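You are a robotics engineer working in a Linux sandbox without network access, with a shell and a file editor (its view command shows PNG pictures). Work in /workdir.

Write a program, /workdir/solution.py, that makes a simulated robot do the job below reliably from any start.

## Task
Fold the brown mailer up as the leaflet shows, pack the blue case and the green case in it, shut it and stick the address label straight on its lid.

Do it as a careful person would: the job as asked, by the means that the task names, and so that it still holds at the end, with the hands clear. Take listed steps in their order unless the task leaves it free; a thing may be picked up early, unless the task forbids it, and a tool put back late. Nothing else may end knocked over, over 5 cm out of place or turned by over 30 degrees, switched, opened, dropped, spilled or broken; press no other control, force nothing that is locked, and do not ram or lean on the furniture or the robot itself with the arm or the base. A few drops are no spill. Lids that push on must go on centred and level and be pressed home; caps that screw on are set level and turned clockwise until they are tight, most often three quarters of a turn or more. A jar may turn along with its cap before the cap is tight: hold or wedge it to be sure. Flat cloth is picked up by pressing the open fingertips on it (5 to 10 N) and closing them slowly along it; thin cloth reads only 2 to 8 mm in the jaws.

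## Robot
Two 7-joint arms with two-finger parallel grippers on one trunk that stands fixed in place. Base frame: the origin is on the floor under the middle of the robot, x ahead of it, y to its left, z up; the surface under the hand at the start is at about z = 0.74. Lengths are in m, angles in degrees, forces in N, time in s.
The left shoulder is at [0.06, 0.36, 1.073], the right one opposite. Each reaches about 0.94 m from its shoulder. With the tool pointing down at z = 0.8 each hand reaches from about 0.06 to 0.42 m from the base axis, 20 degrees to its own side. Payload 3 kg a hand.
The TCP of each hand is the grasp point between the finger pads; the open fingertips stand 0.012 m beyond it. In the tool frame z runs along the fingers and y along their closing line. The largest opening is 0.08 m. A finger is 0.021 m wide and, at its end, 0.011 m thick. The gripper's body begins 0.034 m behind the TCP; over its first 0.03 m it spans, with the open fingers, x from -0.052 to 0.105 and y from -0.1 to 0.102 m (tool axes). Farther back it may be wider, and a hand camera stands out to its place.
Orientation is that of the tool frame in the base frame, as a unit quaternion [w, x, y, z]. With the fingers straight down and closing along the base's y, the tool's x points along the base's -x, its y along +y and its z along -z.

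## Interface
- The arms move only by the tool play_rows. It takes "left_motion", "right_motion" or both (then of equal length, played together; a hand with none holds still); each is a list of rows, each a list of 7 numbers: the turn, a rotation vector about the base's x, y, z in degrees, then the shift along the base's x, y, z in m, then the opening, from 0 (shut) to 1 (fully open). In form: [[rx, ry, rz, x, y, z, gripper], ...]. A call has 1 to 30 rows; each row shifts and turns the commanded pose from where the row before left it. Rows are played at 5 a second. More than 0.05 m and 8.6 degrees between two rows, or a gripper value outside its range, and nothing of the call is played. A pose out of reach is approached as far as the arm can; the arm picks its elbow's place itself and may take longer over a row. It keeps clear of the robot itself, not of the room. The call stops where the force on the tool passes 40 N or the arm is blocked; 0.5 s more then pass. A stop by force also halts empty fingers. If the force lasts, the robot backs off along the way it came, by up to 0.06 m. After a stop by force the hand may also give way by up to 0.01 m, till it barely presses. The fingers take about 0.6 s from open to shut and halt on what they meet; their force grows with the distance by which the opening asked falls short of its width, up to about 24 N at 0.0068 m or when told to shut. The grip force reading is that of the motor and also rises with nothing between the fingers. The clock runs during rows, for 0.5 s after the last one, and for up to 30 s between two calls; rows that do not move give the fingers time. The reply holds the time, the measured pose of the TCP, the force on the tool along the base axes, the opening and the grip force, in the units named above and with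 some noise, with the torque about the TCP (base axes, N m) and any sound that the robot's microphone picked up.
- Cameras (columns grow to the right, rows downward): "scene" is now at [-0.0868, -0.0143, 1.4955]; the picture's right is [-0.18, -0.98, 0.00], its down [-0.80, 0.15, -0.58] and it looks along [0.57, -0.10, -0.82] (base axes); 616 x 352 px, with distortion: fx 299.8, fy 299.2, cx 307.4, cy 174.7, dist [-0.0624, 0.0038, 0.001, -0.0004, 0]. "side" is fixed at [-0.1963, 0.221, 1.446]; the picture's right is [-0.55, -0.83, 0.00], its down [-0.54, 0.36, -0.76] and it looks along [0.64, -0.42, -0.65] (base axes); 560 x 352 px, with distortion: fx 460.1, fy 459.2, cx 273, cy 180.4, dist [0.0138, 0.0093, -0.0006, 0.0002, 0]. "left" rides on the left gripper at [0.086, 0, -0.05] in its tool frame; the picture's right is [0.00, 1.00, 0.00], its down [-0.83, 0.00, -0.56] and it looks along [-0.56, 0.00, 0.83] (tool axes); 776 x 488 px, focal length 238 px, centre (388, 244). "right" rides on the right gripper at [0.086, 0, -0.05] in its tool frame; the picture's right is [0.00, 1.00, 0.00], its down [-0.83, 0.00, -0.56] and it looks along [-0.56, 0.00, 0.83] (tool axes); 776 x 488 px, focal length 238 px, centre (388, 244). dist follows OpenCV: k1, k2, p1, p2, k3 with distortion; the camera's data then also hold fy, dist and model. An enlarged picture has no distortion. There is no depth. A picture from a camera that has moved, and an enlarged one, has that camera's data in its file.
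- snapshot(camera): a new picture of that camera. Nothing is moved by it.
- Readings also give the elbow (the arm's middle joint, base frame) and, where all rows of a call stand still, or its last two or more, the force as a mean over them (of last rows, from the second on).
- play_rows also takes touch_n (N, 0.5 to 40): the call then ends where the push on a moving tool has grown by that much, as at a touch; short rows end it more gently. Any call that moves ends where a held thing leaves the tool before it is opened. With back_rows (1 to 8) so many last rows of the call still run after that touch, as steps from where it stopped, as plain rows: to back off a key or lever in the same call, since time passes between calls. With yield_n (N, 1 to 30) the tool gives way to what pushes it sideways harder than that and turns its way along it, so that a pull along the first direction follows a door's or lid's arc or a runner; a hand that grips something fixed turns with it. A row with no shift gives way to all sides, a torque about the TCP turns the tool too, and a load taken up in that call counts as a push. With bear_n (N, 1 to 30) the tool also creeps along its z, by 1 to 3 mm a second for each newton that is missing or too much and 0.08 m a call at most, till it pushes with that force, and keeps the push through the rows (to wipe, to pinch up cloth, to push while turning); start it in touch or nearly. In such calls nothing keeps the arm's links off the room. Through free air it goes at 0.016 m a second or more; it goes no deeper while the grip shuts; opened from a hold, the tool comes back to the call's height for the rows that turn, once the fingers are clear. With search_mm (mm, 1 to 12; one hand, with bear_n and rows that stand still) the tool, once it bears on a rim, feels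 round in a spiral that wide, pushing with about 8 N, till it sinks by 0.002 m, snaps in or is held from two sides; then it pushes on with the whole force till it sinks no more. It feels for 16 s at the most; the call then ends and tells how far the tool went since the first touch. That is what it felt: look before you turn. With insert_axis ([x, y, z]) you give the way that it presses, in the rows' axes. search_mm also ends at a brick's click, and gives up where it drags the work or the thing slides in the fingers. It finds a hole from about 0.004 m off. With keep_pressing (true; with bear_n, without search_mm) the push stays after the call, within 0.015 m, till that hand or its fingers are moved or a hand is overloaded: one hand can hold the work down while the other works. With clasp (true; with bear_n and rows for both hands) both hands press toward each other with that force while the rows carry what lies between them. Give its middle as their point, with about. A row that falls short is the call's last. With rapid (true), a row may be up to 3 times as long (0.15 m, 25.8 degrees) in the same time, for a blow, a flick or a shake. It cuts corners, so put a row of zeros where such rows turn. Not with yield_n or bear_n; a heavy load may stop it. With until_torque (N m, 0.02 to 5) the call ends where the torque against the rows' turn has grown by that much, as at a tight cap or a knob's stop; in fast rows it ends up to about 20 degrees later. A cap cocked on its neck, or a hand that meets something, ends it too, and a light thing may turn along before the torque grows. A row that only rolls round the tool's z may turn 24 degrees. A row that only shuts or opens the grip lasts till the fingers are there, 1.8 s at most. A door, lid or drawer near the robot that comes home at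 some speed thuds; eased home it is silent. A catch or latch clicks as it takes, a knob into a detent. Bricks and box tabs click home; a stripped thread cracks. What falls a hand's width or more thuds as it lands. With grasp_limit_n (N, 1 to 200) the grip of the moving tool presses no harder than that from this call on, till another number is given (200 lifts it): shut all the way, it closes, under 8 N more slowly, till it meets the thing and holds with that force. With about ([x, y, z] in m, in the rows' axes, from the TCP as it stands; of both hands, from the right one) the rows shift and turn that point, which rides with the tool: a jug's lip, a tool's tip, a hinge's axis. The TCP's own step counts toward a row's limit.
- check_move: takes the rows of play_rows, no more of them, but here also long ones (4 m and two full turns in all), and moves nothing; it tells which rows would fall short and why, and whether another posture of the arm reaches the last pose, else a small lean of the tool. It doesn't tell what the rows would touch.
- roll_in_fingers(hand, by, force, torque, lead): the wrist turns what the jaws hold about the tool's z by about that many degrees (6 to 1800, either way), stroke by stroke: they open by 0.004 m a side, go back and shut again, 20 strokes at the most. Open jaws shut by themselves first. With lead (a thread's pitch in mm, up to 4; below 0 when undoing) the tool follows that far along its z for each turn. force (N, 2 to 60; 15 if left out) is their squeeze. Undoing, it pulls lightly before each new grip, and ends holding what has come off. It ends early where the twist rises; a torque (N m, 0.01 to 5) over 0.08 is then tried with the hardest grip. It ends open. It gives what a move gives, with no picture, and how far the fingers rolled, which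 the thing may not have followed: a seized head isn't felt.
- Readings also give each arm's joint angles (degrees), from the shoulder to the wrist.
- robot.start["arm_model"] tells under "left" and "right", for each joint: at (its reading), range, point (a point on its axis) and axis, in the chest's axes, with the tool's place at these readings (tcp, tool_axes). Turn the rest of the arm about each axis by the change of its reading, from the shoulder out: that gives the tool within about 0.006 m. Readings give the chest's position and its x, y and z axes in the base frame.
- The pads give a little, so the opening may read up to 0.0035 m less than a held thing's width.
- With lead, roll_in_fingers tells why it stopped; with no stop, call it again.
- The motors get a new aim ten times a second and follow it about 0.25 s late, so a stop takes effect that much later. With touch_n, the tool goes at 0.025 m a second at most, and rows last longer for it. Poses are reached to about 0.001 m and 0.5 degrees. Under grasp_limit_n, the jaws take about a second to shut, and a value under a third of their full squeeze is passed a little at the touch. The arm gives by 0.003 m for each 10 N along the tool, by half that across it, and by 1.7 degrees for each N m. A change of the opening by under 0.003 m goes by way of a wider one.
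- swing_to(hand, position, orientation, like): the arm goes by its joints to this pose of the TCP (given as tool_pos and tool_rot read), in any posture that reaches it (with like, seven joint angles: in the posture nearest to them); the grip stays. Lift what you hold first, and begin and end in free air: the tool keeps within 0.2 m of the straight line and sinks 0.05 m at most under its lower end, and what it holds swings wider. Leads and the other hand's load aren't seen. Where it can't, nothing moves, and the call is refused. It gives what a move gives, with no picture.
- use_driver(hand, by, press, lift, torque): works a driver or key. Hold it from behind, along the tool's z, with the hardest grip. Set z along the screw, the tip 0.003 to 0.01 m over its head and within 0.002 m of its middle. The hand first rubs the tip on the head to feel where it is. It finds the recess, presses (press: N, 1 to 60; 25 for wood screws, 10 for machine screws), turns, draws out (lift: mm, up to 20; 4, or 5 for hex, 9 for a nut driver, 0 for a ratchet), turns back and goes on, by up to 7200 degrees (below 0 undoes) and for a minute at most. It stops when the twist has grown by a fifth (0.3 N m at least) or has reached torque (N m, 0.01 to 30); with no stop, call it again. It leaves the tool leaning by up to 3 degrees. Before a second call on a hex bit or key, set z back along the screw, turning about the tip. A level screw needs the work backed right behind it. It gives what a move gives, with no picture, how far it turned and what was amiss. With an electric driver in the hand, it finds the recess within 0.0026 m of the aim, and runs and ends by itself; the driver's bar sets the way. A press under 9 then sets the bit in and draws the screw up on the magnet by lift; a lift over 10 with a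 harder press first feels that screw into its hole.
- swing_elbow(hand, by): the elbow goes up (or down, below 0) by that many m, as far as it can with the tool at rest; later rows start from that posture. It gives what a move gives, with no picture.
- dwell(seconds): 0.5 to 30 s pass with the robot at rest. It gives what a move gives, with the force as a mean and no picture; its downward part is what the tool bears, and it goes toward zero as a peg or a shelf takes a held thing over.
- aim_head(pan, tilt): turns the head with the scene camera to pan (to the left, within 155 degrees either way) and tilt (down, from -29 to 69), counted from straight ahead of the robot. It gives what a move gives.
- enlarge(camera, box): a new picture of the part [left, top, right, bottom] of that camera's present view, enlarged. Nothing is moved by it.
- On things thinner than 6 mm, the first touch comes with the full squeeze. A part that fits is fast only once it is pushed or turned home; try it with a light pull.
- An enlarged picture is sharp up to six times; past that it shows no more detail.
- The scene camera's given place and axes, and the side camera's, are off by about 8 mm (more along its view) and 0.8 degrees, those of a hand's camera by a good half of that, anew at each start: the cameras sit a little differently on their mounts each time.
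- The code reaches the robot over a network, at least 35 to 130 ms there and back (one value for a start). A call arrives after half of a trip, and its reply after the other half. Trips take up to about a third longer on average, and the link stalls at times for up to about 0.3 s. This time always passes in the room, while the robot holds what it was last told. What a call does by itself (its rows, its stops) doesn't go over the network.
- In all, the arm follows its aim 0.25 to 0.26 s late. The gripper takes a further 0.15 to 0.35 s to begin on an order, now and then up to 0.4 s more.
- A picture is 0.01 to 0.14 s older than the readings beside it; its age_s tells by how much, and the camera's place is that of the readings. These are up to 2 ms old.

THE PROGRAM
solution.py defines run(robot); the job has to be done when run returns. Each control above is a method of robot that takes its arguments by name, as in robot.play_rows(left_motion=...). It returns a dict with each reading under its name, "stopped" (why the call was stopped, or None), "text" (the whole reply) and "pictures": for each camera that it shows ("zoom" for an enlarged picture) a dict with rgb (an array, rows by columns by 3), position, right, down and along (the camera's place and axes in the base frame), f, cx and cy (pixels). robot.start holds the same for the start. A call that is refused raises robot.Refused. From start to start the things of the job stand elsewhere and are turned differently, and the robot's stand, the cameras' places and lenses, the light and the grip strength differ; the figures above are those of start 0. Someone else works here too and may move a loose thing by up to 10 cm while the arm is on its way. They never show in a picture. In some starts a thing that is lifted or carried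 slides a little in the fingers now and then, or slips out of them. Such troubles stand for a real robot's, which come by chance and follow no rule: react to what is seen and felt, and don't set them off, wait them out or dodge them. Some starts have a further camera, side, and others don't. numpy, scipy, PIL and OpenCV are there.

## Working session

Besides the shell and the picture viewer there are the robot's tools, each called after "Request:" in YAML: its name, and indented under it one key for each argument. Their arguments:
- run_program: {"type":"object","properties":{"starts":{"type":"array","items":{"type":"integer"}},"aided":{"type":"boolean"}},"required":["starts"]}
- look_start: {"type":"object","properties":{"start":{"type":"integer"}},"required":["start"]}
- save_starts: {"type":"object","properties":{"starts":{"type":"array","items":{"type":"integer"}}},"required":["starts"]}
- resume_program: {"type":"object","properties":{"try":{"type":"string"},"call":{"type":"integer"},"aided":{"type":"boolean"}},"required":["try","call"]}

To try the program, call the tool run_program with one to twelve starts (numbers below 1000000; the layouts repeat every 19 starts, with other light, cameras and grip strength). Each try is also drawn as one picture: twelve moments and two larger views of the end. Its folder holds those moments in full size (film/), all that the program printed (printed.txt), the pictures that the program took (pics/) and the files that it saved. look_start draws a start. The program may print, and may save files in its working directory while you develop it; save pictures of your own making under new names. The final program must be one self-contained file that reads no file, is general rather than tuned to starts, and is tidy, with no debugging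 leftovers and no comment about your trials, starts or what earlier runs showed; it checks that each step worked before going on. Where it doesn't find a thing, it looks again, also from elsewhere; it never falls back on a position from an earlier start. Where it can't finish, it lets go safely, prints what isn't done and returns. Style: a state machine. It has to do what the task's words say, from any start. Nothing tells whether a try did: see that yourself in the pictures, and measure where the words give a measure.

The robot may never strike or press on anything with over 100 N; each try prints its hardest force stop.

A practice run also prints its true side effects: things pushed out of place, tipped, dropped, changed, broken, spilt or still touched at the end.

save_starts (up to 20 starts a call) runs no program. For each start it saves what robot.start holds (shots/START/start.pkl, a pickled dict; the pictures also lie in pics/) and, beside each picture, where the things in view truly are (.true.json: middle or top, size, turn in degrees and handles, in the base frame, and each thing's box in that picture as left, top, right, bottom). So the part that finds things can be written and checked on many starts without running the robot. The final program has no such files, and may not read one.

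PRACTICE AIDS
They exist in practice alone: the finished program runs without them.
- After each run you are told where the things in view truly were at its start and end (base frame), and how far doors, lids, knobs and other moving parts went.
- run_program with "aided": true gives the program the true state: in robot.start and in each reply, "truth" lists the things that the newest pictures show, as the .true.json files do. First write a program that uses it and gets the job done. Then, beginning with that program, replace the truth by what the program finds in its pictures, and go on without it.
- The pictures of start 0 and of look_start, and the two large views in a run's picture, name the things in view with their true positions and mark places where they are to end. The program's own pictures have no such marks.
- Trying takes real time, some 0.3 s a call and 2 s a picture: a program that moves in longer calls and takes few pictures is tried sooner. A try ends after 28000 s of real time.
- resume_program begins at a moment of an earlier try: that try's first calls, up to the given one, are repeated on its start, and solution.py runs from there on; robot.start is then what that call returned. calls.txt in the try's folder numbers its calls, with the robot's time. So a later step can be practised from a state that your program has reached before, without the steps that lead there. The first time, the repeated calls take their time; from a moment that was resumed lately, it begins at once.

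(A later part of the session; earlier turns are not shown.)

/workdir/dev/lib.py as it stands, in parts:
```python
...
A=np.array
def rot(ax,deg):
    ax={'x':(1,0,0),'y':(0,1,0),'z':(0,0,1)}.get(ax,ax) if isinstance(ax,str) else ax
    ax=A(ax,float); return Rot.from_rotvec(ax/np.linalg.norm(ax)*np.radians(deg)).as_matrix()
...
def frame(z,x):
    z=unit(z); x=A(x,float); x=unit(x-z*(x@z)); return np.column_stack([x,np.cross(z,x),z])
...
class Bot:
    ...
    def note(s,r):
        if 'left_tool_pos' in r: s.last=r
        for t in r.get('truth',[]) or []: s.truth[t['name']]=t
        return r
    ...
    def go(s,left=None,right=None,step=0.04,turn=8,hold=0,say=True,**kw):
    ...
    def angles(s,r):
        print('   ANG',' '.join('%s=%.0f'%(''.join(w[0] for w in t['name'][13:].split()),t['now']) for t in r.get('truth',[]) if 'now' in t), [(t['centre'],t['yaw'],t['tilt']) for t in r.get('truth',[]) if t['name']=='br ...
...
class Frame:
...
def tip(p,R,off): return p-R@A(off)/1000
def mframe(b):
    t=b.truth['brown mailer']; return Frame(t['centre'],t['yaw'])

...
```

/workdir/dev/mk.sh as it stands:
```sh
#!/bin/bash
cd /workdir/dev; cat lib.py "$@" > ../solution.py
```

Request:
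resume_program:
  try: "008_start18"
  call: 5
  aided: true

```text
start 18: the program ran to its end; ended at 54 s after 20 calls; force stops 0; side effects: order box is still touched; picture: runs/010_start18/film.png
truly, at the start (base frame, m): brown mailer middle [0.506, -0.101, 0.742], turned -84.0 degrees; case middle [0.502, 0.146, 0.748], turned 5.0 degrees; brown mailer inside top [0.51, -0.1, 0.743], turned -84.0 degrees; case middle [0.658, 0.142, 0.748], turned 80.0 degrees; address label middle [0.629, -0.439, 0.815], turned -58.0 degrees; brown mailer left inner wall middle [0.488, 0.075, 0.742], turned to -0.0 degrees (shut 90.0, open 0.0); brown mailer left back ear middle [0.568, 0.005, 0.742], turned to 0.0 degrees (shut 90.0, open 0.0); brown mailer left wall top middle [0.491, 0.043, 0.742], turned to -0.0 degrees (shut 90.0, open 0.0); brown mailer left lid wing middle [0.642, 0.006, 0.742], turned to -0.0 degrees (shut 90.0, open 0.0); guide pin middle [0.54, 0.365, 0.792], turned -90.0 degrees; brown mailer left outer wall middle [0.494, 0.011, 0.742], turned to -0.0 degrees (shut 90.0, open 0.0); guide pin middle [0.49, 0.365, 0.792], turned -90.0 degrees; brown mailer right inner wall middle [0.523, -0.276, 0.742], turned to -0.0 degrees (shut 90.0, open 0.0); label feeder middle [0.672, -0.413, 0.777], turned -58.0 degrees; brown mailer right wall top middle [0.52, -0.245, 0.742], turned to -0.0 degrees (shut 90.0, open 0.0); small black plate middle [0.655, 0.375, 0.76], turned -90.0 degrees
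truly, at the end (base frame, m): brown mailer middle [0.491, -0.104, 0.741], turned -79.0 degrees; case middle [0.502, 0.146, 0.748], turned 5.0 degrees; brown mailer inside top [0.495, -0.104, 0.743], turned -79.0 degrees; case middle [0.658, 0.142, 0.748], turned 80.0 degrees; address label middle [0.629, -0.439, 0.815], turned -58.0 degrees; brown mailer front wall middle [0.435, -0.115, 0.768], turned to 66.0 degrees (shut 90.0, open 0.0); brown mailer back wall middle [0.565, -0.09, 0.741], turned to 0.0 degrees (shut 90.0, open 0.0); brown mailer right front ear middle [0.455, -0.213, 0.767], turned to 0.0 degrees (shut 90.0, open 0.0); brown mailer left outer wall middle [0.469, 0.006, 0.742], turned to 0.3 degrees (shut 90.0, open 0.0); brown mailer left back ear middle [0.543, 0.008, 0.742], turned to 0.1 degrees (shut 90.0, open 0.0); brown mailer left front ear middle [0.416, -0.018, 0.767], turned to 0.0 degrees (shut 90.0, open 0.0); brown mailer right outer wall middle [0.513, -0.215, 0.742], turned to 0.0 degrees (shut 90.0, open 0.0); brown mailer right back ear middle [0.582, -0.188, 0.742], turned to 0.0 degrees (shut 90.0, open 0.0); brown mailer left wall top middle [0.463, 0.038, 0.742], turned to -0.0 degrees (shut 90.0, open 0.0); brown mailer lid middle [0.636, -0.075, 0.742], turned to -0.0 degrees (shut 90.0, open 0.0); brown mailer left lid wing middle [0.617, 0.015, 0.742], turned to 0.1 degrees (shut 90.0, open 0.0)
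truly, parts that move: brown mailer left inner wall turns from 90 (shut) to 0 (open) degrees: -0 at the start, -0 to -0 on the way, -0 at the end; brown mailer left back ear turns from 90 (shut) to 0 (open) degrees: 0 at the start, 0 to 0 on the way, 0 at the end; brown mailer left wall top turns from 90 (shut) to 0 (open) degrees: -0 at the start, -0 to -0 on the way, -0 at the end; brown mailer left lid wing turns from 90 (shut) to 0 (open) degrees: -0 at the start, -0 to -0 on the way, 0 at the end; brown mailer left outer wall turns from 90 (shut) to 0 (open) degrees: -0 at the start, -0 to -0 on the way, -0 at the end; brown mailer right inner wall turns from 90 (shut) to 0 (open) degrees: -0 at the start, -0 to -0 on the way, -0 at the end; brown mailer right wall top turns from 90 (shut) to 0 (open) degrees: -0 at the start, -0 to -0 on the way, -0 at the end; brown mailer back wall turns from 90 (shut) to 0 (open) degrees: -0.1 at the start, -0.1 to -0.1 on the way, -0.1 at the end
t=15.6 r p[ 0.3772 -0.1392  0.739 ] e[-0.2 -1.3 -0.4] a0.3 F[-5.5 -2.1 -0.8] w0.0001 
t=18.8 r p[ 0.392  -0.1369  0.7783] e[ 1.3 -0.7 -0.5] a0.4 F[-4.2 -0.9 -0.3] w0.0001 
   ANG fw=40 bw=3 rfe=0 low=1 lbe=0 lfe=0 rbe=0 row=0 l=-0 lwt=-0 llw=0 [([0.485, -0.104, 0.744], -81.0, 3)]
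t=21.5 r p[ 0.3797 -0.1382  0.7477] e[ 1.9 -0.4 -0.9] a0.3 F[ 0.   0.1 -0.7] w0.0001 
   ANG fw=18 bw=0 rfe=0 low=1 lbe=0 lfe=0 rbe=0 row=0 l=-0 lwt=-0 llw=0 [([0.484, -0.104, 0.741], -81.0, 0)]
t=25.9 r p[ 0.4247 -0.1348  0.7938] e[ 0.8 -2.6 -0.1] a0.3 F[-3.8 -0.7 -1.9] w0.0001 
   ANG fw=88 bw=1 rfe=0 low=1 lbe=0 lfe=0 row=0 rbe=0 l=-0 lwt=-0 rwt=-0 [([0.484, -0.105, 0.742], -81.0, 1)]
t=28.6 r p[ 0.3842 -0.1388  0.7682] e[ 0.8 -1.7 -0.4] a0.3 F[-0.4 -0.2  0. ] w0.0001 
   ANG fw=45 bw=0 rfe=0 low=1 lbe=0 lfe=0 rbe=0 row=0 l=-0 lwt=-0 llw=0 [([0.484, -0.105, 0.741], -81.0, 0)]
t=33.1 r p[ 0.4459 -0.1302  0.7899] e[-2.  -1.   1.7] a1.3 F[-11.6  -1.3   4.7] w0.0001 
   ANG fw=113 bw=0 rfe=0 lfe=0 low=1 lbe=0 row=0 rbe=0 l=-0 lwt=-0 rwt=-0 [([0.486, -0.105, 0.741], -81.0, 0)]
t=35.8 r p[ 0.3939 -0.1375  0.7813] e[ 0.3 -1.6 -0.4] a0.3 F[-0.3 -0.3  0.7] w0.0001 
   ANG fw=59 bw=0 rfe=0 low=0 lbe=0 lfe=0 rbe=0 row=0 l=-0 lwt=-0 llw=0 [([0.485, -0.105, 0.741], -81.0, 0)]
t=40.2 r p[ 0.4558 -0.1276  0.7832] e[-5.1  0.   5.3] a3.7 F[-23.9  -0.8  12.9] w0.0001 
   ANG fw=122 bw=0 rfe=0 lfe=0 low=0 lbe=0 row=0 rbe=0 l=-0 lwt=-0 rwt=-0 [([0.491, -0.103, 0.741], -80.0, 0)]
t=42.9 r p[ 0.4022 -0.1357  0.7869] e[ 1.9 -0.6  0.2] a0.3 F[ 0.2  0.2 -0.3] w0.0001 
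   ANG fw=66 bw=0 rfe=0 low=0 lbe=0 lfe=0 row=0 rbe=0 lwt=-0 l=-0 llw=0 [([0.491, -0.104, 0.741], -79.0, 0)]
   ANG fw=66 bw=0 rfe=0 low=0 lbe=0 lfe=0 row=0 rbe=0 lwt=-0 l=-0 llw=0 [([0.491, -0.104, 0.741], -79.0, 0)]
```

```bash
cd /workdir; python3 dev/mont.py last 3 1 2,4,6
```

```text
/workdir/runs/010_start18 3
```

View /tmp/m.png

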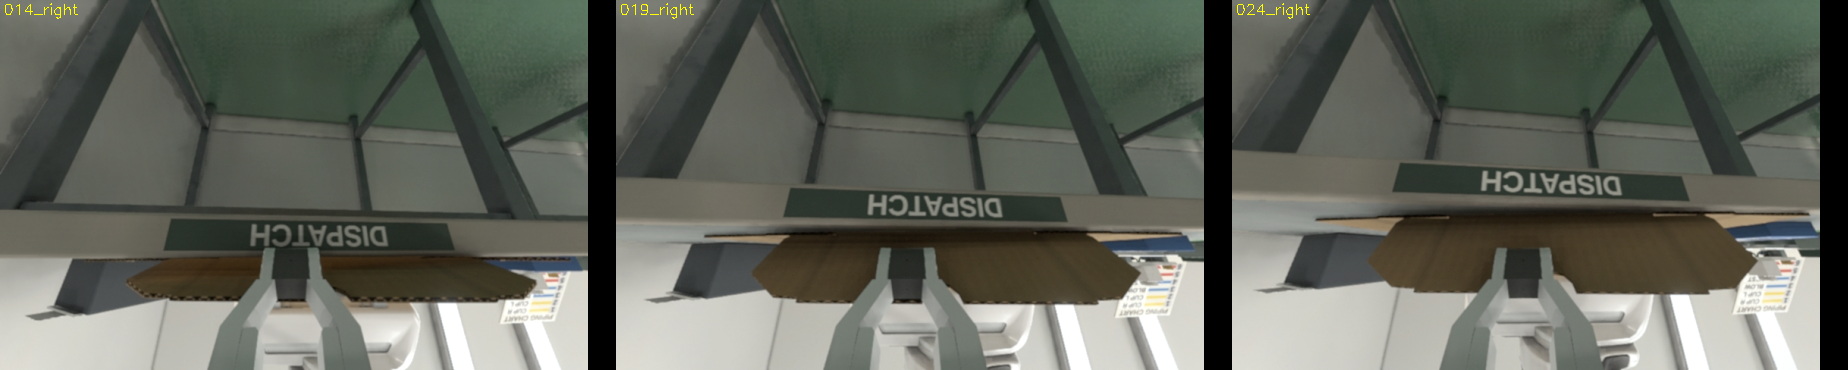

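```bash
cd /workdir/dev; tail -2 ../runs/010_start18/calls.txt; cat > e4.py <<'E'
def main(robot):
    b=Bot(robot); M=Frame([0.491,-0.104],-79)
    RL=b.cmd['left'][1]
    p=b.cmd['left'][0]
    d=M.R@[0,0.12,0]
    b.go(left=[(p+[0,0,0.03],),(p+d+[0,0,0.03],),(p+d+[0,0,0.001],)],hold=2)
    off=[-8,0,11]
    def P(th,x=22):
        R=M.R@rot('x',np.interp(th,[90,180],[35,5]))@frame([0,0,-1],[0,-1,0])
        return (tip(M(x,*arc(th)),R,off),R)
    def arc(th,L=46,d=1.5):
        t=np.radians(th); return (-45.6-L*np.cos(t)-d*np.sin(t),1.5+L*np.sin(t)-d*np.cos(t))
    def ang():
        r=b.note(robot.snapshot(camera='right')); b.angles(r)
    last=60
    for th,back in((130,60),(150,70),(165,70),(175,70),(178,70)):
        b.go(right=[P(t) for t in np.linspace(last,th,10)[1:]],step=0.01,hold=5); ang()
        if th==178: robot.dwell(seconds=15); ang()
        b.go(right=[P(t) for t in np.linspace(th,back,6)[1:]],step=0.02,hold=2,say=False); ang()
        last=back
    robot.dwell(seconds=30); ang()
E
./mk.sh e4.py
```

```text
24 53.6 s dwell
25 53.6 s snapshot
```

Request:
resume_program:
  try: "010_start18"
  call: 24
  aided: true

```text
start 18: the program ran to its end; ended at 128 s after 25 calls; force stops 2, the hardest at 50 N; side effects: order box lid is still touched; picture: runs/011_start18/film.png
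truly, at the start (base frame, m): brown mailer middle [0.506, -0.101, 0.742], turned -84.0 degrees; case middle [0.502, 0.146, 0.748], turned 5.0 degrees; brown mailer inside top [0.51, -0.1, 0.743], turned -84.0 degrees; case middle [0.658, 0.142, 0.748], turned 80.0 degrees; address label middle [0.629, -0.439, 0.815], turned -58.0 degrees; brown mailer left inner wall middle [0.488, 0.075, 0.742], turned to -0.0 degrees (shut 90.0, open 0.0); brown mailer left back ear middle [0.568, 0.005, 0.742], turned to 0.0 degrees (shut 90.0, open 0.0); brown mailer left wall top middle [0.491, 0.043, 0.742], turned to -0.0 degrees (shut 90.0, open 0.0); brown mailer left lid wing middle [0.642, 0.006, 0.742], turned to -0.0 degrees (shut 90.0, open 0.0); guide pin middle [0.54, 0.365, 0.792], turned -90.0 degrees; brown mailer left outer wall middle [0.494, 0.011, 0.742], turned to -0.0 degrees (shut 90.0, open 0.0); guide pin middle [0.49, 0.365, 0.792], turned -90.0 degrees; brown mailer right inner wall middle [0.523, -0.276, 0.742], turned to -0.0 degrees (shut 90.0, open 0.0); label feeder middle [0.672, -0.413, 0.777], turned -58.0 degrees; brown mailer right wall top middle [0.52, -0.245, 0.742], turned to -0.0 degrees (shut 90.0, open 0.0); small black plate middle [0.655, 0.375, 0.76], turned -90.0 degrees
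truly, at the end (base frame, m): brown mailer middle [0.52, -0.103, 0.741], turned -76.0 degrees; case middle [0.502, 0.146, 0.748], turned 5.0 degrees; brown mailer inside top [0.524, -0.102, 0.743], turned -76.0 degrees; case middle [0.658, 0.142, 0.748], turned 80.0 degrees; address label middle [0.629, -0.439, 0.815], turned -58.0 degrees; brown mailer back wall middle [0.592, -0.084, 0.741], turned to -0.0 degrees (shut 90.0, open 0.0); brown mailer lid middle [0.663, -0.066, 0.741], turned to 0.0 degrees (shut 90.0, open 0.0); brown mailer front wall middle [0.473, -0.115, 0.77], turned to 83.7 degrees (shut 90.0, open 0.0); brown mailer left lid wing middle [0.639, 0.024, 0.742], turned to 0.9 degrees (shut 90.0, open 0.0); brown mailer left back ear middle [0.566, 0.012, 0.742], turned to 0.4 degrees (shut 90.0, open 0.0); brown mailer right front ear middle [0.495, -0.212, 0.768], turned to -7.7 degrees (shut 90.0, open 0.0); brown mailer tuck flap middle [0.73, -0.049, 0.742], turned to 0.2 degrees (shut 90.0, open 0.0); brown mailer right lid wing middle [0.686, -0.156, 0.742], turned to 0.4 degrees (shut 90.0, open 0.0); brown mailer right back ear middle [0.616, -0.181, 0.742], turned to 0.4 degrees (shut 90.0, open 0.0); brown mailer left front ear middle [0.446, -0.019, 0.768], turned to -7.7 degrees (shut 90.0, open 0.0); brown mailer left outer wall middle [0.492, 0.006, 0.742], turned to 0.2 degrees (shut 90.0, open 0.0)
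truly, parts that move: brown mailer left inner wall turns from 90 (shut) to 0 (open) degrees: -0 at the start, -0 to -0 on the way, -0 at the end; brown mailer left back ear turns from 90 (shut) to 0 (open) degrees: 0 at the start, 0 to 0 on the way, 0 at the end; brown mailer left wall top turns from 90 (shut) to 0 (open) degrees: -0 at the start, -0 to -0 on the way, -0 at the end; brown mailer left lid wing turns from 90 (shut) to 0 (open) degrees: -0 at the start, -0 to -0 on the way, 0 at the end; brown mailer left outer wall turns from 90 (shut) to 0 (open) degrees: -0 at the start, -0 to -0 on the way, -0 at the end; brown mailer right inner wall turns from 90 (shut) to 0 (open) degrees: -0 at the start, -0 to -0 on the way, -0 at the end; brown mailer right wall top turns from 90 (shut) to 0 (open) degrees: -0 at the start, -0 to -0 on the way, -0 at the end; brown mailer back wall turns from 90 (shut) to 0 (open) degrees: -0.1 at the start, -0.1 to -0.1 on the way, -0.1 at the end
t=55.4 l p[ 0.6165 -0.0647  0.7579] e[-0.6  0.2 -2.2] a0.2 F[-0.8  1.1  8.2] w0.0800 
t=59.0 r p[ 0.4667 -0.1317  0.7868] e[-0.3 -0.6  1.8] a0.4 F[-2.1 -1.   0.9] w0.0000 
   ANG fw=132 l=0 bw=4 llw=1 rfe=0 tf=0 lbe=0 row=-0 rlw=0 lfe=0 rbe=0 [([0.493, -0.106, 0.745], -79.0, 4)]
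   ANG l=0 fw=72 bw=0 llw=1 rfe=0 tf=0 lbe=0 rlw=0 lfe=0 rbe=0 row=-0 [([0.492, -0.105, 0.742], -79.0, 1)]
t=64.5 r p[ 0.4785 -0.1299  0.777 ] e[ 0.1 -1.   2.6] a0.2 F[-6.1 -0.5  6.2] w0.0000 
   ANG fw=141 l=0 bw=-0 rfe=-9 llw=1 tf=0 lbe=0 row=0 rlw=0 lfe=-9 rbe=0 [([0.5, -0.105, 0.741], -77.0, 0)]
   ANG l=0 fw=78 bw=0 llw=1 rfe=-1 tf=0 lbe=0 rlw=0 lfe=-1 rbe=0 row=0 [([0.499, -0.106, 0.742], -77.0, 0)]
t=70.0 r p[ 0.4836 -0.1296  0.7752] e[-0.5 -1.8 10.9] a0.9 F[-9.7 -0.8 25.1] w0.0000 
   ANG fw=147 l=0 bw=-0 rfe=-21 llw=1 tf=0 lbe=0 row=0 rlw=0 lfe=-21 rbe=0 [([0.503, -0.107, 0.741], -76.0, 0)]
   ANG l=0 fw=83 bw=0 llw=1 rfe=-7 tf=0 lbe=0 rlw=0 lfe=-7 rbe=0 row=0 [([0.503, -0.107, 0.742], -76.0, 0)]
t=74.7 r p[ 0.483  -0.1289  0.7758] e[-3.2 -1.6 18.8] a2.1 F[-2.4 -3.8  8.5] w0.0117 ['stops so far: 1, the hardest at 49 N', 'stopped in row 10 (right hand): the force on the tool passed its limit at 49 N (the readings are from after th']
   ANG fw=142 l=0 bw=-0 rfe=-15 llw=1 lbe=0 tf=0 row=0 rlw=0 lfe=-15 rbe=0 [([0.508, -0.105, 0.741], -76.0, 0)]
   ANG l=0 bw=0 fw=84 llw=1 lbe=0 rfe=-7 tf=0 rlw=0 lfe=-7 rbe=0 row=0 [([0.508, -0.105, 0.742], -76.0, 0)]
t=79.6 r p[ 0.4862 -0.1277  0.7733] e[-0.4 -0.4 18.5] a2.7 F[0.1 0.  5.6] w0.0002 ['stops so far: 2, the hardest at 50 N', 'stopped in row 10 (right hand): the force on the tool passed its limit at 50 N (the readings are from after th']
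   ANG fw=139 bw=-0 l=0 rfe=-8 llw=1 lbe=0 row=0 tf=0 lfe=-8 rlw=0 rbe=0 [([0.516, -0.104, 0.741], -76.0, 0)]
   ANG fw=139 bw=-0 l=-0 rfe=-8 llw=1 lbe=0 row=0 tf=0 lfe=-8 rlw=0 rbe=0 [([0.517, -0.104, 0.741], -76.0, 0)]
   ANG bw=-0 l=0 fw=84 llw=1 lbe=0 rfe=-8 tf=0 rlw=0 rbe=0 lfe=-8 low=0 [([0.52, -0.103, 0.742], -76.0, 0)]
   ANG bw=-0 l=0 fw=84 llw=1 lbe=0 rfe=-8 tf=0 rlw=0 rbe=0 lfe=-8 low=0 [([0.52, -0.103, 0.741], -76.0, 0)]
```

```bash
cd /workdir
cat > /tmp/bench.py <<'E'
import json,glob,numpy as np,cv2,pickle
tiles=[]
for s in range(19):
    c=pickle.load(open(f'shots/{s}/start.pkl','rb'))['pictures']['scene']
    S=330
    X,Y=np.meshgrid(np.arange(1.1,0.1,-1/S),np.arange(0.45,-0.7,-1/S),indexing='ij')
    P=np.stack([X,Y,X*0+0.74],-1)-c['position']
    z=P@c['along'];x=(P@c['right'])/z;y=(P@c['down'])/z;r=x*x+y*y;k=1+c['dist'][0]*r+c['dist'][1]*r*r
    o=cv2.remap(c['rgb'][...,::-1],(c['f']*x*k+c['cx']).astype('f'),(c['fy']*y*k+c['cy']).astype('f'),cv2.INTER_LINEAR)
    o=np.clip(o*1.3,0,255).astype('uint8')
    for x in (0.2,0.4,0.6,0.8,1.0): cv2.line(o,(0,int((1.1-x)*S)),(999,int((1.1-x)*S)),(255,255,0),1)
    for y in (0.2,0,-0.2,-0.4,-0.6): cv2.line(o,(int((0.45-y)*S),0),(int((0.45-y)*S),999),(255,255,0) if y else (0,0,255),1)
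    cv2.putText(o,str(s),(3,20),0,0.7,(0,255,255),2); tiles.append(o)
tiles.append(tiles[0]*0)
cv2.imwrite('/tmp/m.png',np.vstack([np.hstack(tiles[i:i+5]) for i in range(0,20,5)]))
E
python3 /tmp/bench.py
```

```text
(no output)
```

View /tmp/m.png

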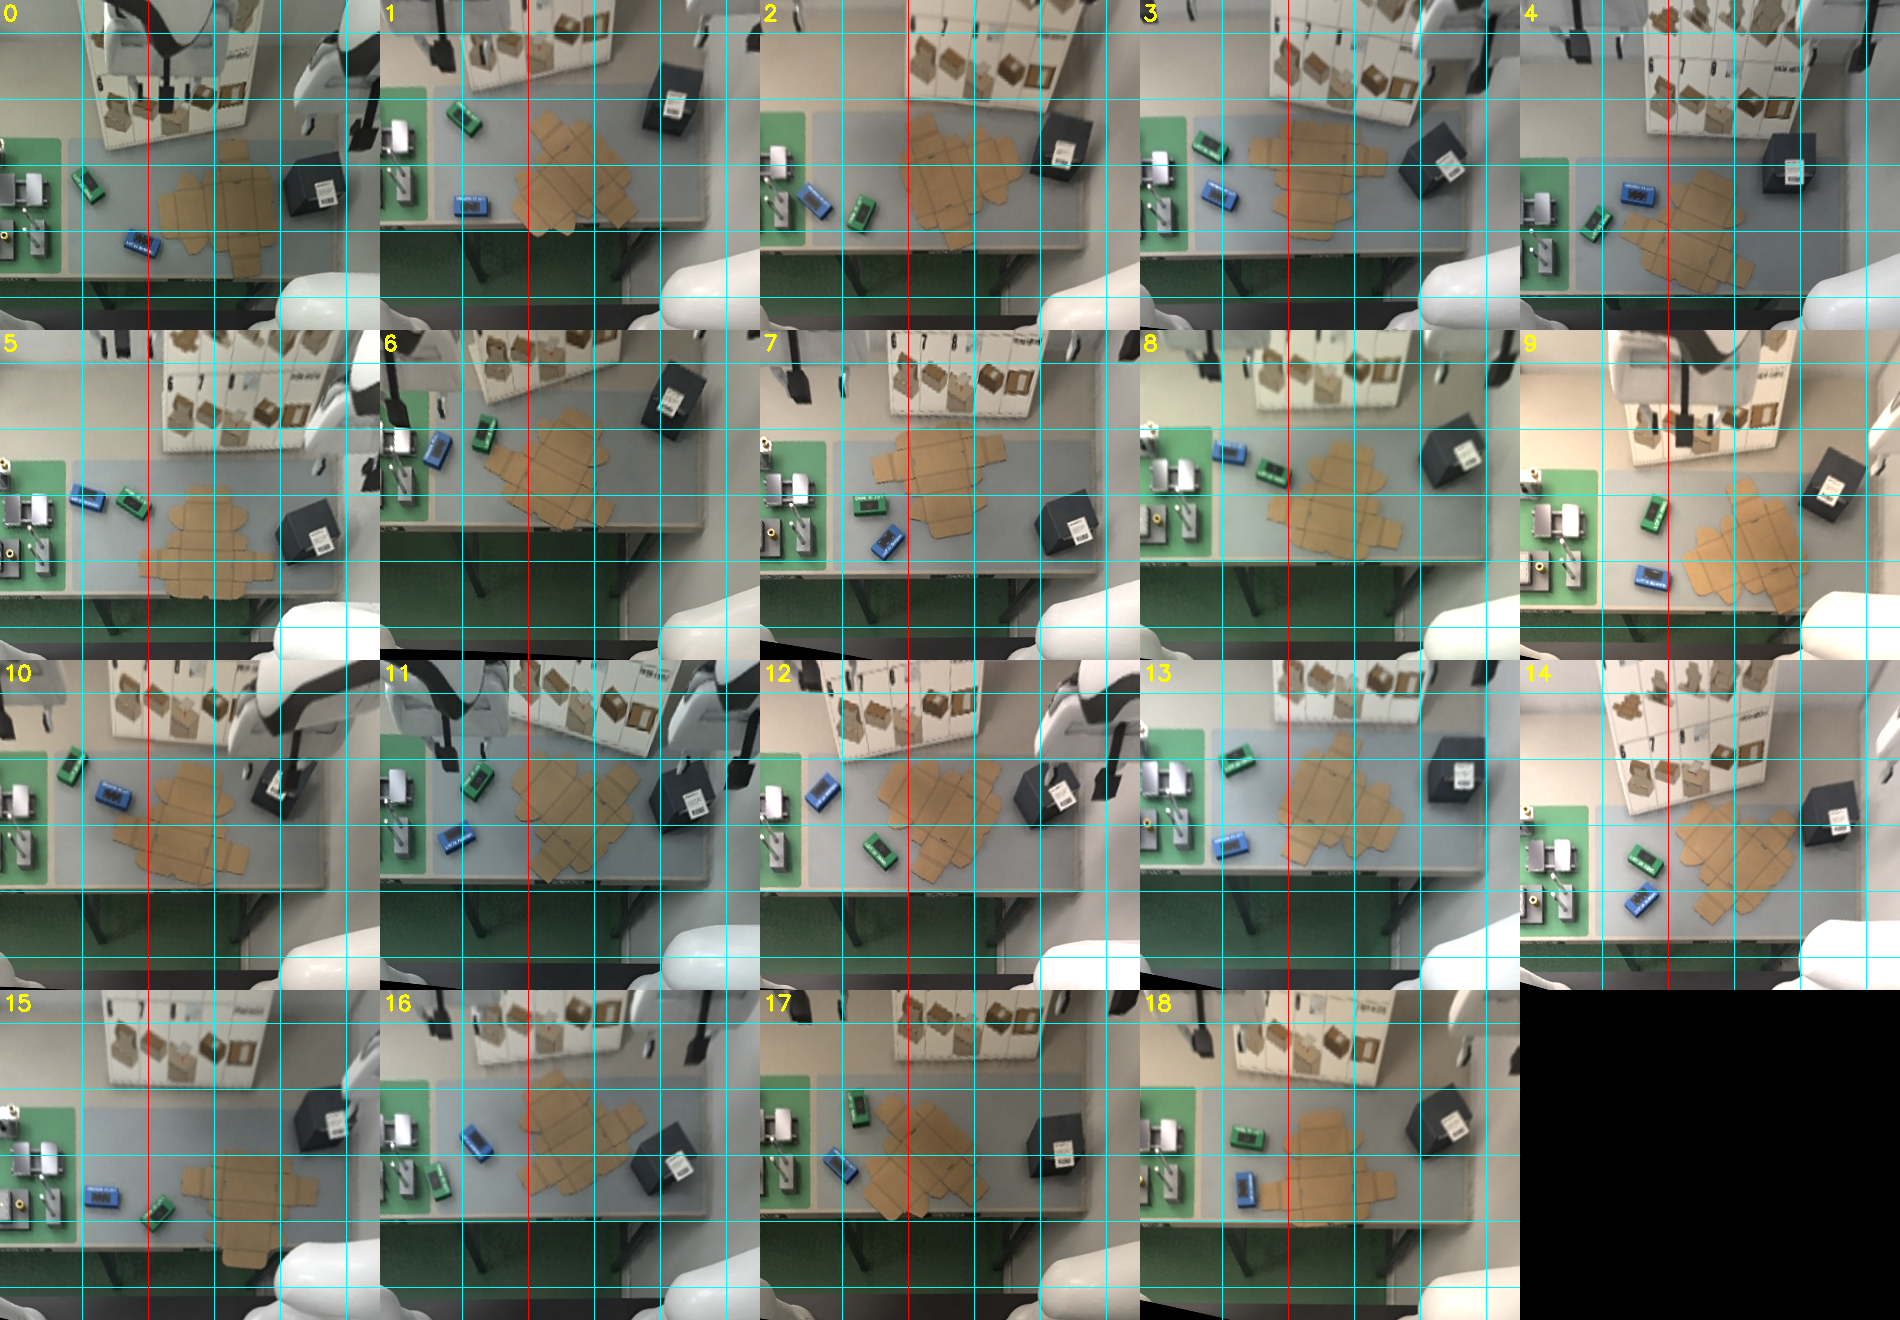

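```bash
cd /workdir/dev
cat > e5.py <<'E'
def main(robot):
    b=Bot(robot); M=mframe(b)
    b.go(left=([0.5,0.35,1.0],),say=False)
    def lift(h,E,u,cam,S,N):
        E=A([*E,0.]);u=A([*u,0.]); ax=np.cross([0,0,1],u)   # leaning toward u is a turn about ax
        R0=M.R@frame([0,0,-1],[*cam,0]); sg=np.sign(R0[:,1]@(M.R@u))
        R=rot(M.R@ax,-1.8)@R0; off=[0,-40*sg,12]
        b.go(**{h:[(tip(M(*(E-4*u+[0,0,80])),R,off),R,1),(tip(M(*(E-4*u+[0,0,6])),R,off),)]},say=False,grasp_limit_n=S)
        b.go(**{h:(b.cmd[h][0]-[0,0,0.012],)},step=0.002,touch_n=5,say=False)
        r=b.go(**{h:(None,)},hold=4,bear_n=N); print(r[h+'_ft_torque'])
        r=b.go(**{h:(None,None,0)},hold=4); print(r[h+'_ft_torque'],r[h+'_gripper_force'])
        for phi in (4,8,8,8):
            p,R=b.cmd[h]; w=b.last[h+'_gripper_width']*500
            piv=p+R@A([0,(w+11)*sg,12])/1000
            Q=rot(M.R@ax,phi)
            r=b.go(**{h:(piv+Q@(p-piv),Q@R)},turn=2,bear_n=N); print(r[h+'_ft_torque'],r[h+'_gripper_force'])
            b.angles(robot.snapshot(camera=h))
        b.go(**{h:(None,None,1)},hold=2,say=False)
        b.go(**{h:(b.cmd[h][0]+[0,0,0.08],)},say=False)
        b.angles(b.note(robot.snapshot(camera=h)))
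    lift('right',(204.5,22),(-1,0),(0,-1),8,12)
    M=mframe(b)
    lift('right',(40,-103.5),(0,1),(1,0),8,12)
E
./mk.sh e5.py
```

```text
(no output)
```

Request:
run_program:
  starts: [8]
  aided: true

```text
start 8: the program ran to its end; ended at 45 s after 31 calls; force stops 3, the hardest at 40 N; side effects: none; picture: runs/012_start8/film.png
truly, at the start (base frame, m): brown mailer middle [0.528, -0.121, 0.741], turned -104.0 degrees; case middle [0.734, 0.2, 0.748], turned 80.0 degrees; brown mailer inside top [0.532, -0.122, 0.743], turned -104.0 degrees; case middle [0.669, 0.064, 0.748], turned -111.0 degrees; address label middle [0.65, -0.473, 0.815], turned -63.0 degrees; brown mailer left inner wall middle [0.571, 0.051, 0.741], turned to -0.0 degrees (shut 90.0, open 0.0); guide pin middle [0.54, 0.315, 0.792], turned -90.0 degrees; brown mailer left wall top middle [0.563, 0.02, 0.741], turned to -0.0 degrees (shut 90.0, open 0.0); small black plate middle [0.655, 0.325, 0.76], turned -90.0 degrees; guide pin middle [0.49, 0.315, 0.792], turned -90.0 degrees; brown mailer left outer wall middle [0.555, -0.011, 0.741], turned to -0.0 degrees (shut 90.0, open 0.0); brown mailer left back ear middle [0.623, -0.042, 0.741], turned to 0.0 degrees (shut 90.0, open 0.0); pin block middle [0.515, 0.315, 0.752], turned -90.0 degrees; brown mailer right inner wall middle [0.486, -0.292, 0.741], turned to -0.0 degrees (shut 90.0, open 0.0); brown mailer right wall top middle [0.494, -0.261, 0.741], turned to -0.0 degrees (shut 90.0, open 0.0); brown mailer right back ear middle [0.575, -0.235, 0.741], turned to 0.0 degrees (shut 90.0, open 0.0)
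truly, at the end (base frame, m): brown mailer middle [0.525, -0.11, 0.742], turned -104.0 degrees; case middle [0.734, 0.2, 0.748], turned 80.0 degrees; brown mailer inside top [0.529, -0.111, 0.743], turned -104.0 degrees; case middle [0.669, 0.064, 0.748], turned -111.0 degrees; address label middle [0.65, -0.473, 0.815], turned -63.0 degrees; brown mailer front wall middle [0.453, -0.092, 0.742], turned to 1.3 degrees (shut 90.0, open 0.0); brown mailer right front ear middle [0.431, -0.189, 0.742], turned to 0.9 degrees (shut 90.0, open 0.0); brown mailer right outer wall middle [0.499, -0.219, 0.742], turned to 0.7 degrees (shut 90.0, open 0.0); brown mailer right wall top middle [0.491, -0.251, 0.742], turned to 0.2 degrees (shut 90.0, open 0.0); brown mailer back wall middle [0.598, -0.127, 0.742], turned to 0.0 degrees (shut 90.0, open 0.0); brown mailer right back ear middle [0.573, -0.224, 0.742], turned to 0.1 degrees (shut 90.0, open 0.0); brown mailer right inner wall middle [0.484, -0.281, 0.745], turned to 5.2 degrees (shut 90.0, open 0.0); brown mailer left front ear middle [0.477, 0.004, 0.742], turned to 0.4 degrees (shut 90.0, open 0.0); brown mailer left outer wall middle [0.551, 0.0, 0.742], turned to 0.3 degrees (shut 90.0, open 0.0); guide pin middle [0.49, 0.315, 0.792], turned -90.0 degrees; guide pin middle [0.54, 0.315, 0.792], turned -90.0 degrees
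truly, parts that move: brown mailer left inner wall turns from 90 (shut) to 0 (open) degrees: -0 at the start, -0 to -0 on the way, -0 at the end; brown mailer left wall top turns from 90 (shut) to 0 (open) degrees: -0 at the start, -0 to -0 on the way, -0 at the end; brown mailer left outer wall turns from 90 (shut) to 0 (open) degrees: -0 at the start, -0 to -0 on the way, -0 at the end; brown mailer left back ear turns from 90 (shut) to 0 (open) degrees: 0 at the start, 0 to 0 on the way, 0 at the end; brown mailer right inner wall turns from 90 (shut) to 0 (open) degrees: -0 at the start, -0 to -0 on the way, -0 at the end; brown mailer right wall top turns from 90 (shut) to 0 (open) degrees: -0 at the start, -0 to 0.2 on the way, 0.2 at the end; brown mailer right back ear turns from 90 (shut) to 0 (open) degrees: 0 at the start, 0 to 0 on the way, 0 at the end; brown mailer right outer wall turns from 90 (shut) to 0 (open) degrees: -0 at the start, -0 to -0 on the way, -0 at the end
1.1 -1.4 16.8] w0.0672 
[0.51, -0.15, 0.0] 5.1
   ANG riw=22 rwt=15 row=-0 rbe=0 rfe=0 rlw=0 bw=0 fw=0 l=-0 [([0.53, -0.123, 0.742], -104.0, 0)]
   ANG riw=5 rwt=0 row=-0 rbe=0 rfe=0 rlw=0 bw=0 fw=0 l=-0 [([0.532, -0.117, 0.742], -104.0, 0)]
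t=30.1 r p[ 0.451  -0.1426  0.7543] e[-5.4 -3.2 -5. ] a0.8 F[-0.4 -0.6  0. ] w0.0795 ['stops so far: 1, the hardest at 40 N', 'stopped in row 14 (right hand): the force on the tool passed its limit at 40 N (the readings are from after th']
t=31.4 r p[ 0.4511 -0.1423  0.7543] e[ 0.1  0.3 12. ] a0.2 F[-0.9 -0.2  1. ] w0.0796 ['stops so far: 1, the hardest at 40 N', 'stopped in row 3 (right hand): the force on the tool changed by as much as was asked; the commanded pose now l']
t=33.0 r p[ 0.4513 -0.1422  0.7538] e[ 0.2  0.1 -0.5] a0.7 F[-2.2 -3.7 10.7] w0.0796 ['stops so far: 1, the hardest at 40 N']
[0.15, 0.46, 0.1]
t=34.0 r p[ 0.4511 -0.1415  0.7529] e[-0.2  0.7 -0.9] a0.2 F[0.2 0.4 0.6] w0.0767 ['stops so far: 2, the hardest at 40 N', 'stopped in row 1 (right hand): the force on the tool passed its limit at 40 N (the readings are from after the']
[0.0, -0.05, 0.04] 0.0
t=35.6 r p[ 0.4524 -0.142   0.7562] e[ 0.5 -0.3 -0.1] a0.2 F[ 0.8  0.2 -0.1] w0.0726 ['stops so far: 2, the hardest at 40 N']
[-0.01, -0.03, 0.02] 0.0
   ANG fw=0 rfe=0 row=0 rwt=0 lfe=-0 riw=5 bw=0 rbe=0 low=0 lwt=-0 lbe=0 [([0.531, -0.116, 0.742], -105.0, 0)]
t=37.2 r p[ 0.459  -0.1432  0.7596] e[ 4.3 -0.6 -3. ] a1.1 F[ 2.9  0.4 10.6] w0.0498 ['stops so far: 2, the hardest at 40 N']
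[-0.11, -0.33, 0.02] 0.1
   ANG fw=0 rfe=0 row=0 rwt=0 bw=-0 rbe=0 riw=5 lfe=-0 low=0 lbe=0 lwt=0 [([0.527, -0.113, 0.741], -105.0, 0)]
t=38.9 r p[ 0.4599 -0.1439  0.7605] e[-1.8 -0.  -3.6] a0.2 F[ 3.2 -2.7 11.1] w0.0268 ['stops so far: 2, the hardest at 40 N']
[-0.09, -0.25, -0.04] 0.5
   ANG fw=0 rfe=0 row=0 rwt=0 bw=0 rbe=0 riw=5 lfe=0 low=0 lbe=0 lwt=-0 [([0.518, -0.111, 0.741], -105.0, 0)]
t=40.5 r p[ 0.4584 -0.1429  0.7581] e[-4.2  1.7 -5. ] a0.8 F[2.7 0.3 6.2] w0.0000 ['stops so far: 2, the hardest at 40 N']
[-0.02, 0.0, 0.05] 0.9
   ANG fw=0 rfe=0 row=0 rwt=0 bw=0 rbe=0 riw=5 lfe=0 low=0 lbe=0 rlw=0 [([0.509, -0.108, 0.741], -106.0, 0)]
t=43.0 r p[ 0.4627 -0.142   0.7684] e[ 4.3  0.9 10.3] a1.1 F[2.1 1.4 5.9] w0.0455 ['stops so far: 3, the hardest at 40 N', 'stopped in row 1 (right hand): the force on the tool passed its limit at 40 N (the readings are from after the']
   ANG fw=1 rfe=1 row=1 rwt=0 bw=0 rbe=0 riw=5 lfe=0 low=0 [([0.525, -0.11, 0.742], -104.0, 0)]
```

```bash
cd /workdir; python3 dev/mont.py last 5 0.6;  cat $(ls -d runs/* | tail -1)/printed.txt | head -22 | cut -c1-130
```

```text
/workdir/runs/012_start8 10
t=6.0 r p[ 0.507  -0.2901  0.7539] e[-1.5  0.1  6.6] a0.1 F[-0.1  1.1  0.6] w0.0802 ['stopped in row 5 (right hand): the force on 
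t=7.7 r p[ 0.507  -0.2901  0.7537] e[ 0.   0.  -0.2] a0.3 F[-4.4 -0.9 12.8] w0.0802 
[-0.06, 0.08, 0.0]
t=14.1 r p[ 0.5086 -0.2909  0.753 ] e[ 1.6 -0.8 -0.7] a0.3 F[-2.6 -1.6 12. ] w0.0726 
[0.04, 0.03, -0.03] 5.0
t=15.7 r p[ 0.508  -0.2906  0.7555] e[ 0.8 -1.3 -1.5] a0.8 F[-2.1 -2.  13.6] w0.0707 
[0.47, -0.05, 0.01] 6.5
   ANG riw=2 rwt=2 row=-0 rbe=0 rfe=0 rlw=0 bw=0 fw=0 l=-0 [([0.529, -0.123, 0.742], -104.0, 0)]
t=18.0 r p[ 0.5089 -0.2874  0.7616] e[ 0.3  1.  -0.2] a0.6 F[-3.3 -3.9 15.7] w0.0702 
[0.59, -0.08, 0.1] 8.0
   ANG riw=7 rwt=7 row=-0 rbe=0 rfe=0 rlw=0 bw=0 fw=0 l=-0 [([0.529, -0.123, 0.742], -104.0, 0)]
t=20.3 r p[ 0.51   -0.2853  0.7681] e[ 0.4 -0.9  0.6] a0.2 F[ 0.8 -3.1 16.1] w0.0690 
[0.57, -0.16, 0.02] 7.7
   ANG riw=13 rwt=12 row=-0 rbe=0 rfe=0 rlw=0 bw=0 fw=0 l=-0 [([0.529, -0.123, 0.742], -104.0, 0)]
t=22.3 r p[ 0.5121 -0.2798  0.7708] e[ 1.2  1.8 -2.6] a0.1 F[ 1.1 -1.4 16.8] w0.0672 
[0.51, -0.15, 0.0] 5.1
   ANG riw=22 rwt=15 row=-0 rbe=0 rfe=0 rlw=0 bw=0 fw=0 l=-0 [([0.53, -0.123, 0.742], -104.0, 0)]
   ANG riw=5 rwt=0 row=-0 rbe=0 rfe=0 rlw=0 bw=0 fw=0 l=-0 [([0.532, -0.117, 0.742], -104.0, 0)]
t=30.1 r p[ 0.451  -0.1426  0.7543] e[-5.4 -3.2 -5. ] a0.8 F[-0.4 -0.6  0. ] w0.0795 ['stops so far: 1, the hardest at 40 N', 'sto
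t=31.4 r p[ 0.4511 -0.1423  0.7543] e[ 0.1  0.3 12. ] a0.2 F[-0.9 -0.2  1. ] w0.0796 ['stops so far: 1, the hardest at 40 N', 'sto
t=33.0 r p[ 0.4513 -0.1422  0.7538] e[ 0.2  0.1 -0.5] a0.7 F[-2.2 -3.7 10.7] w0.0796 ['stops so far: 1, the hardest at 40 N']
[0.15, 0.46, 0.1]
```

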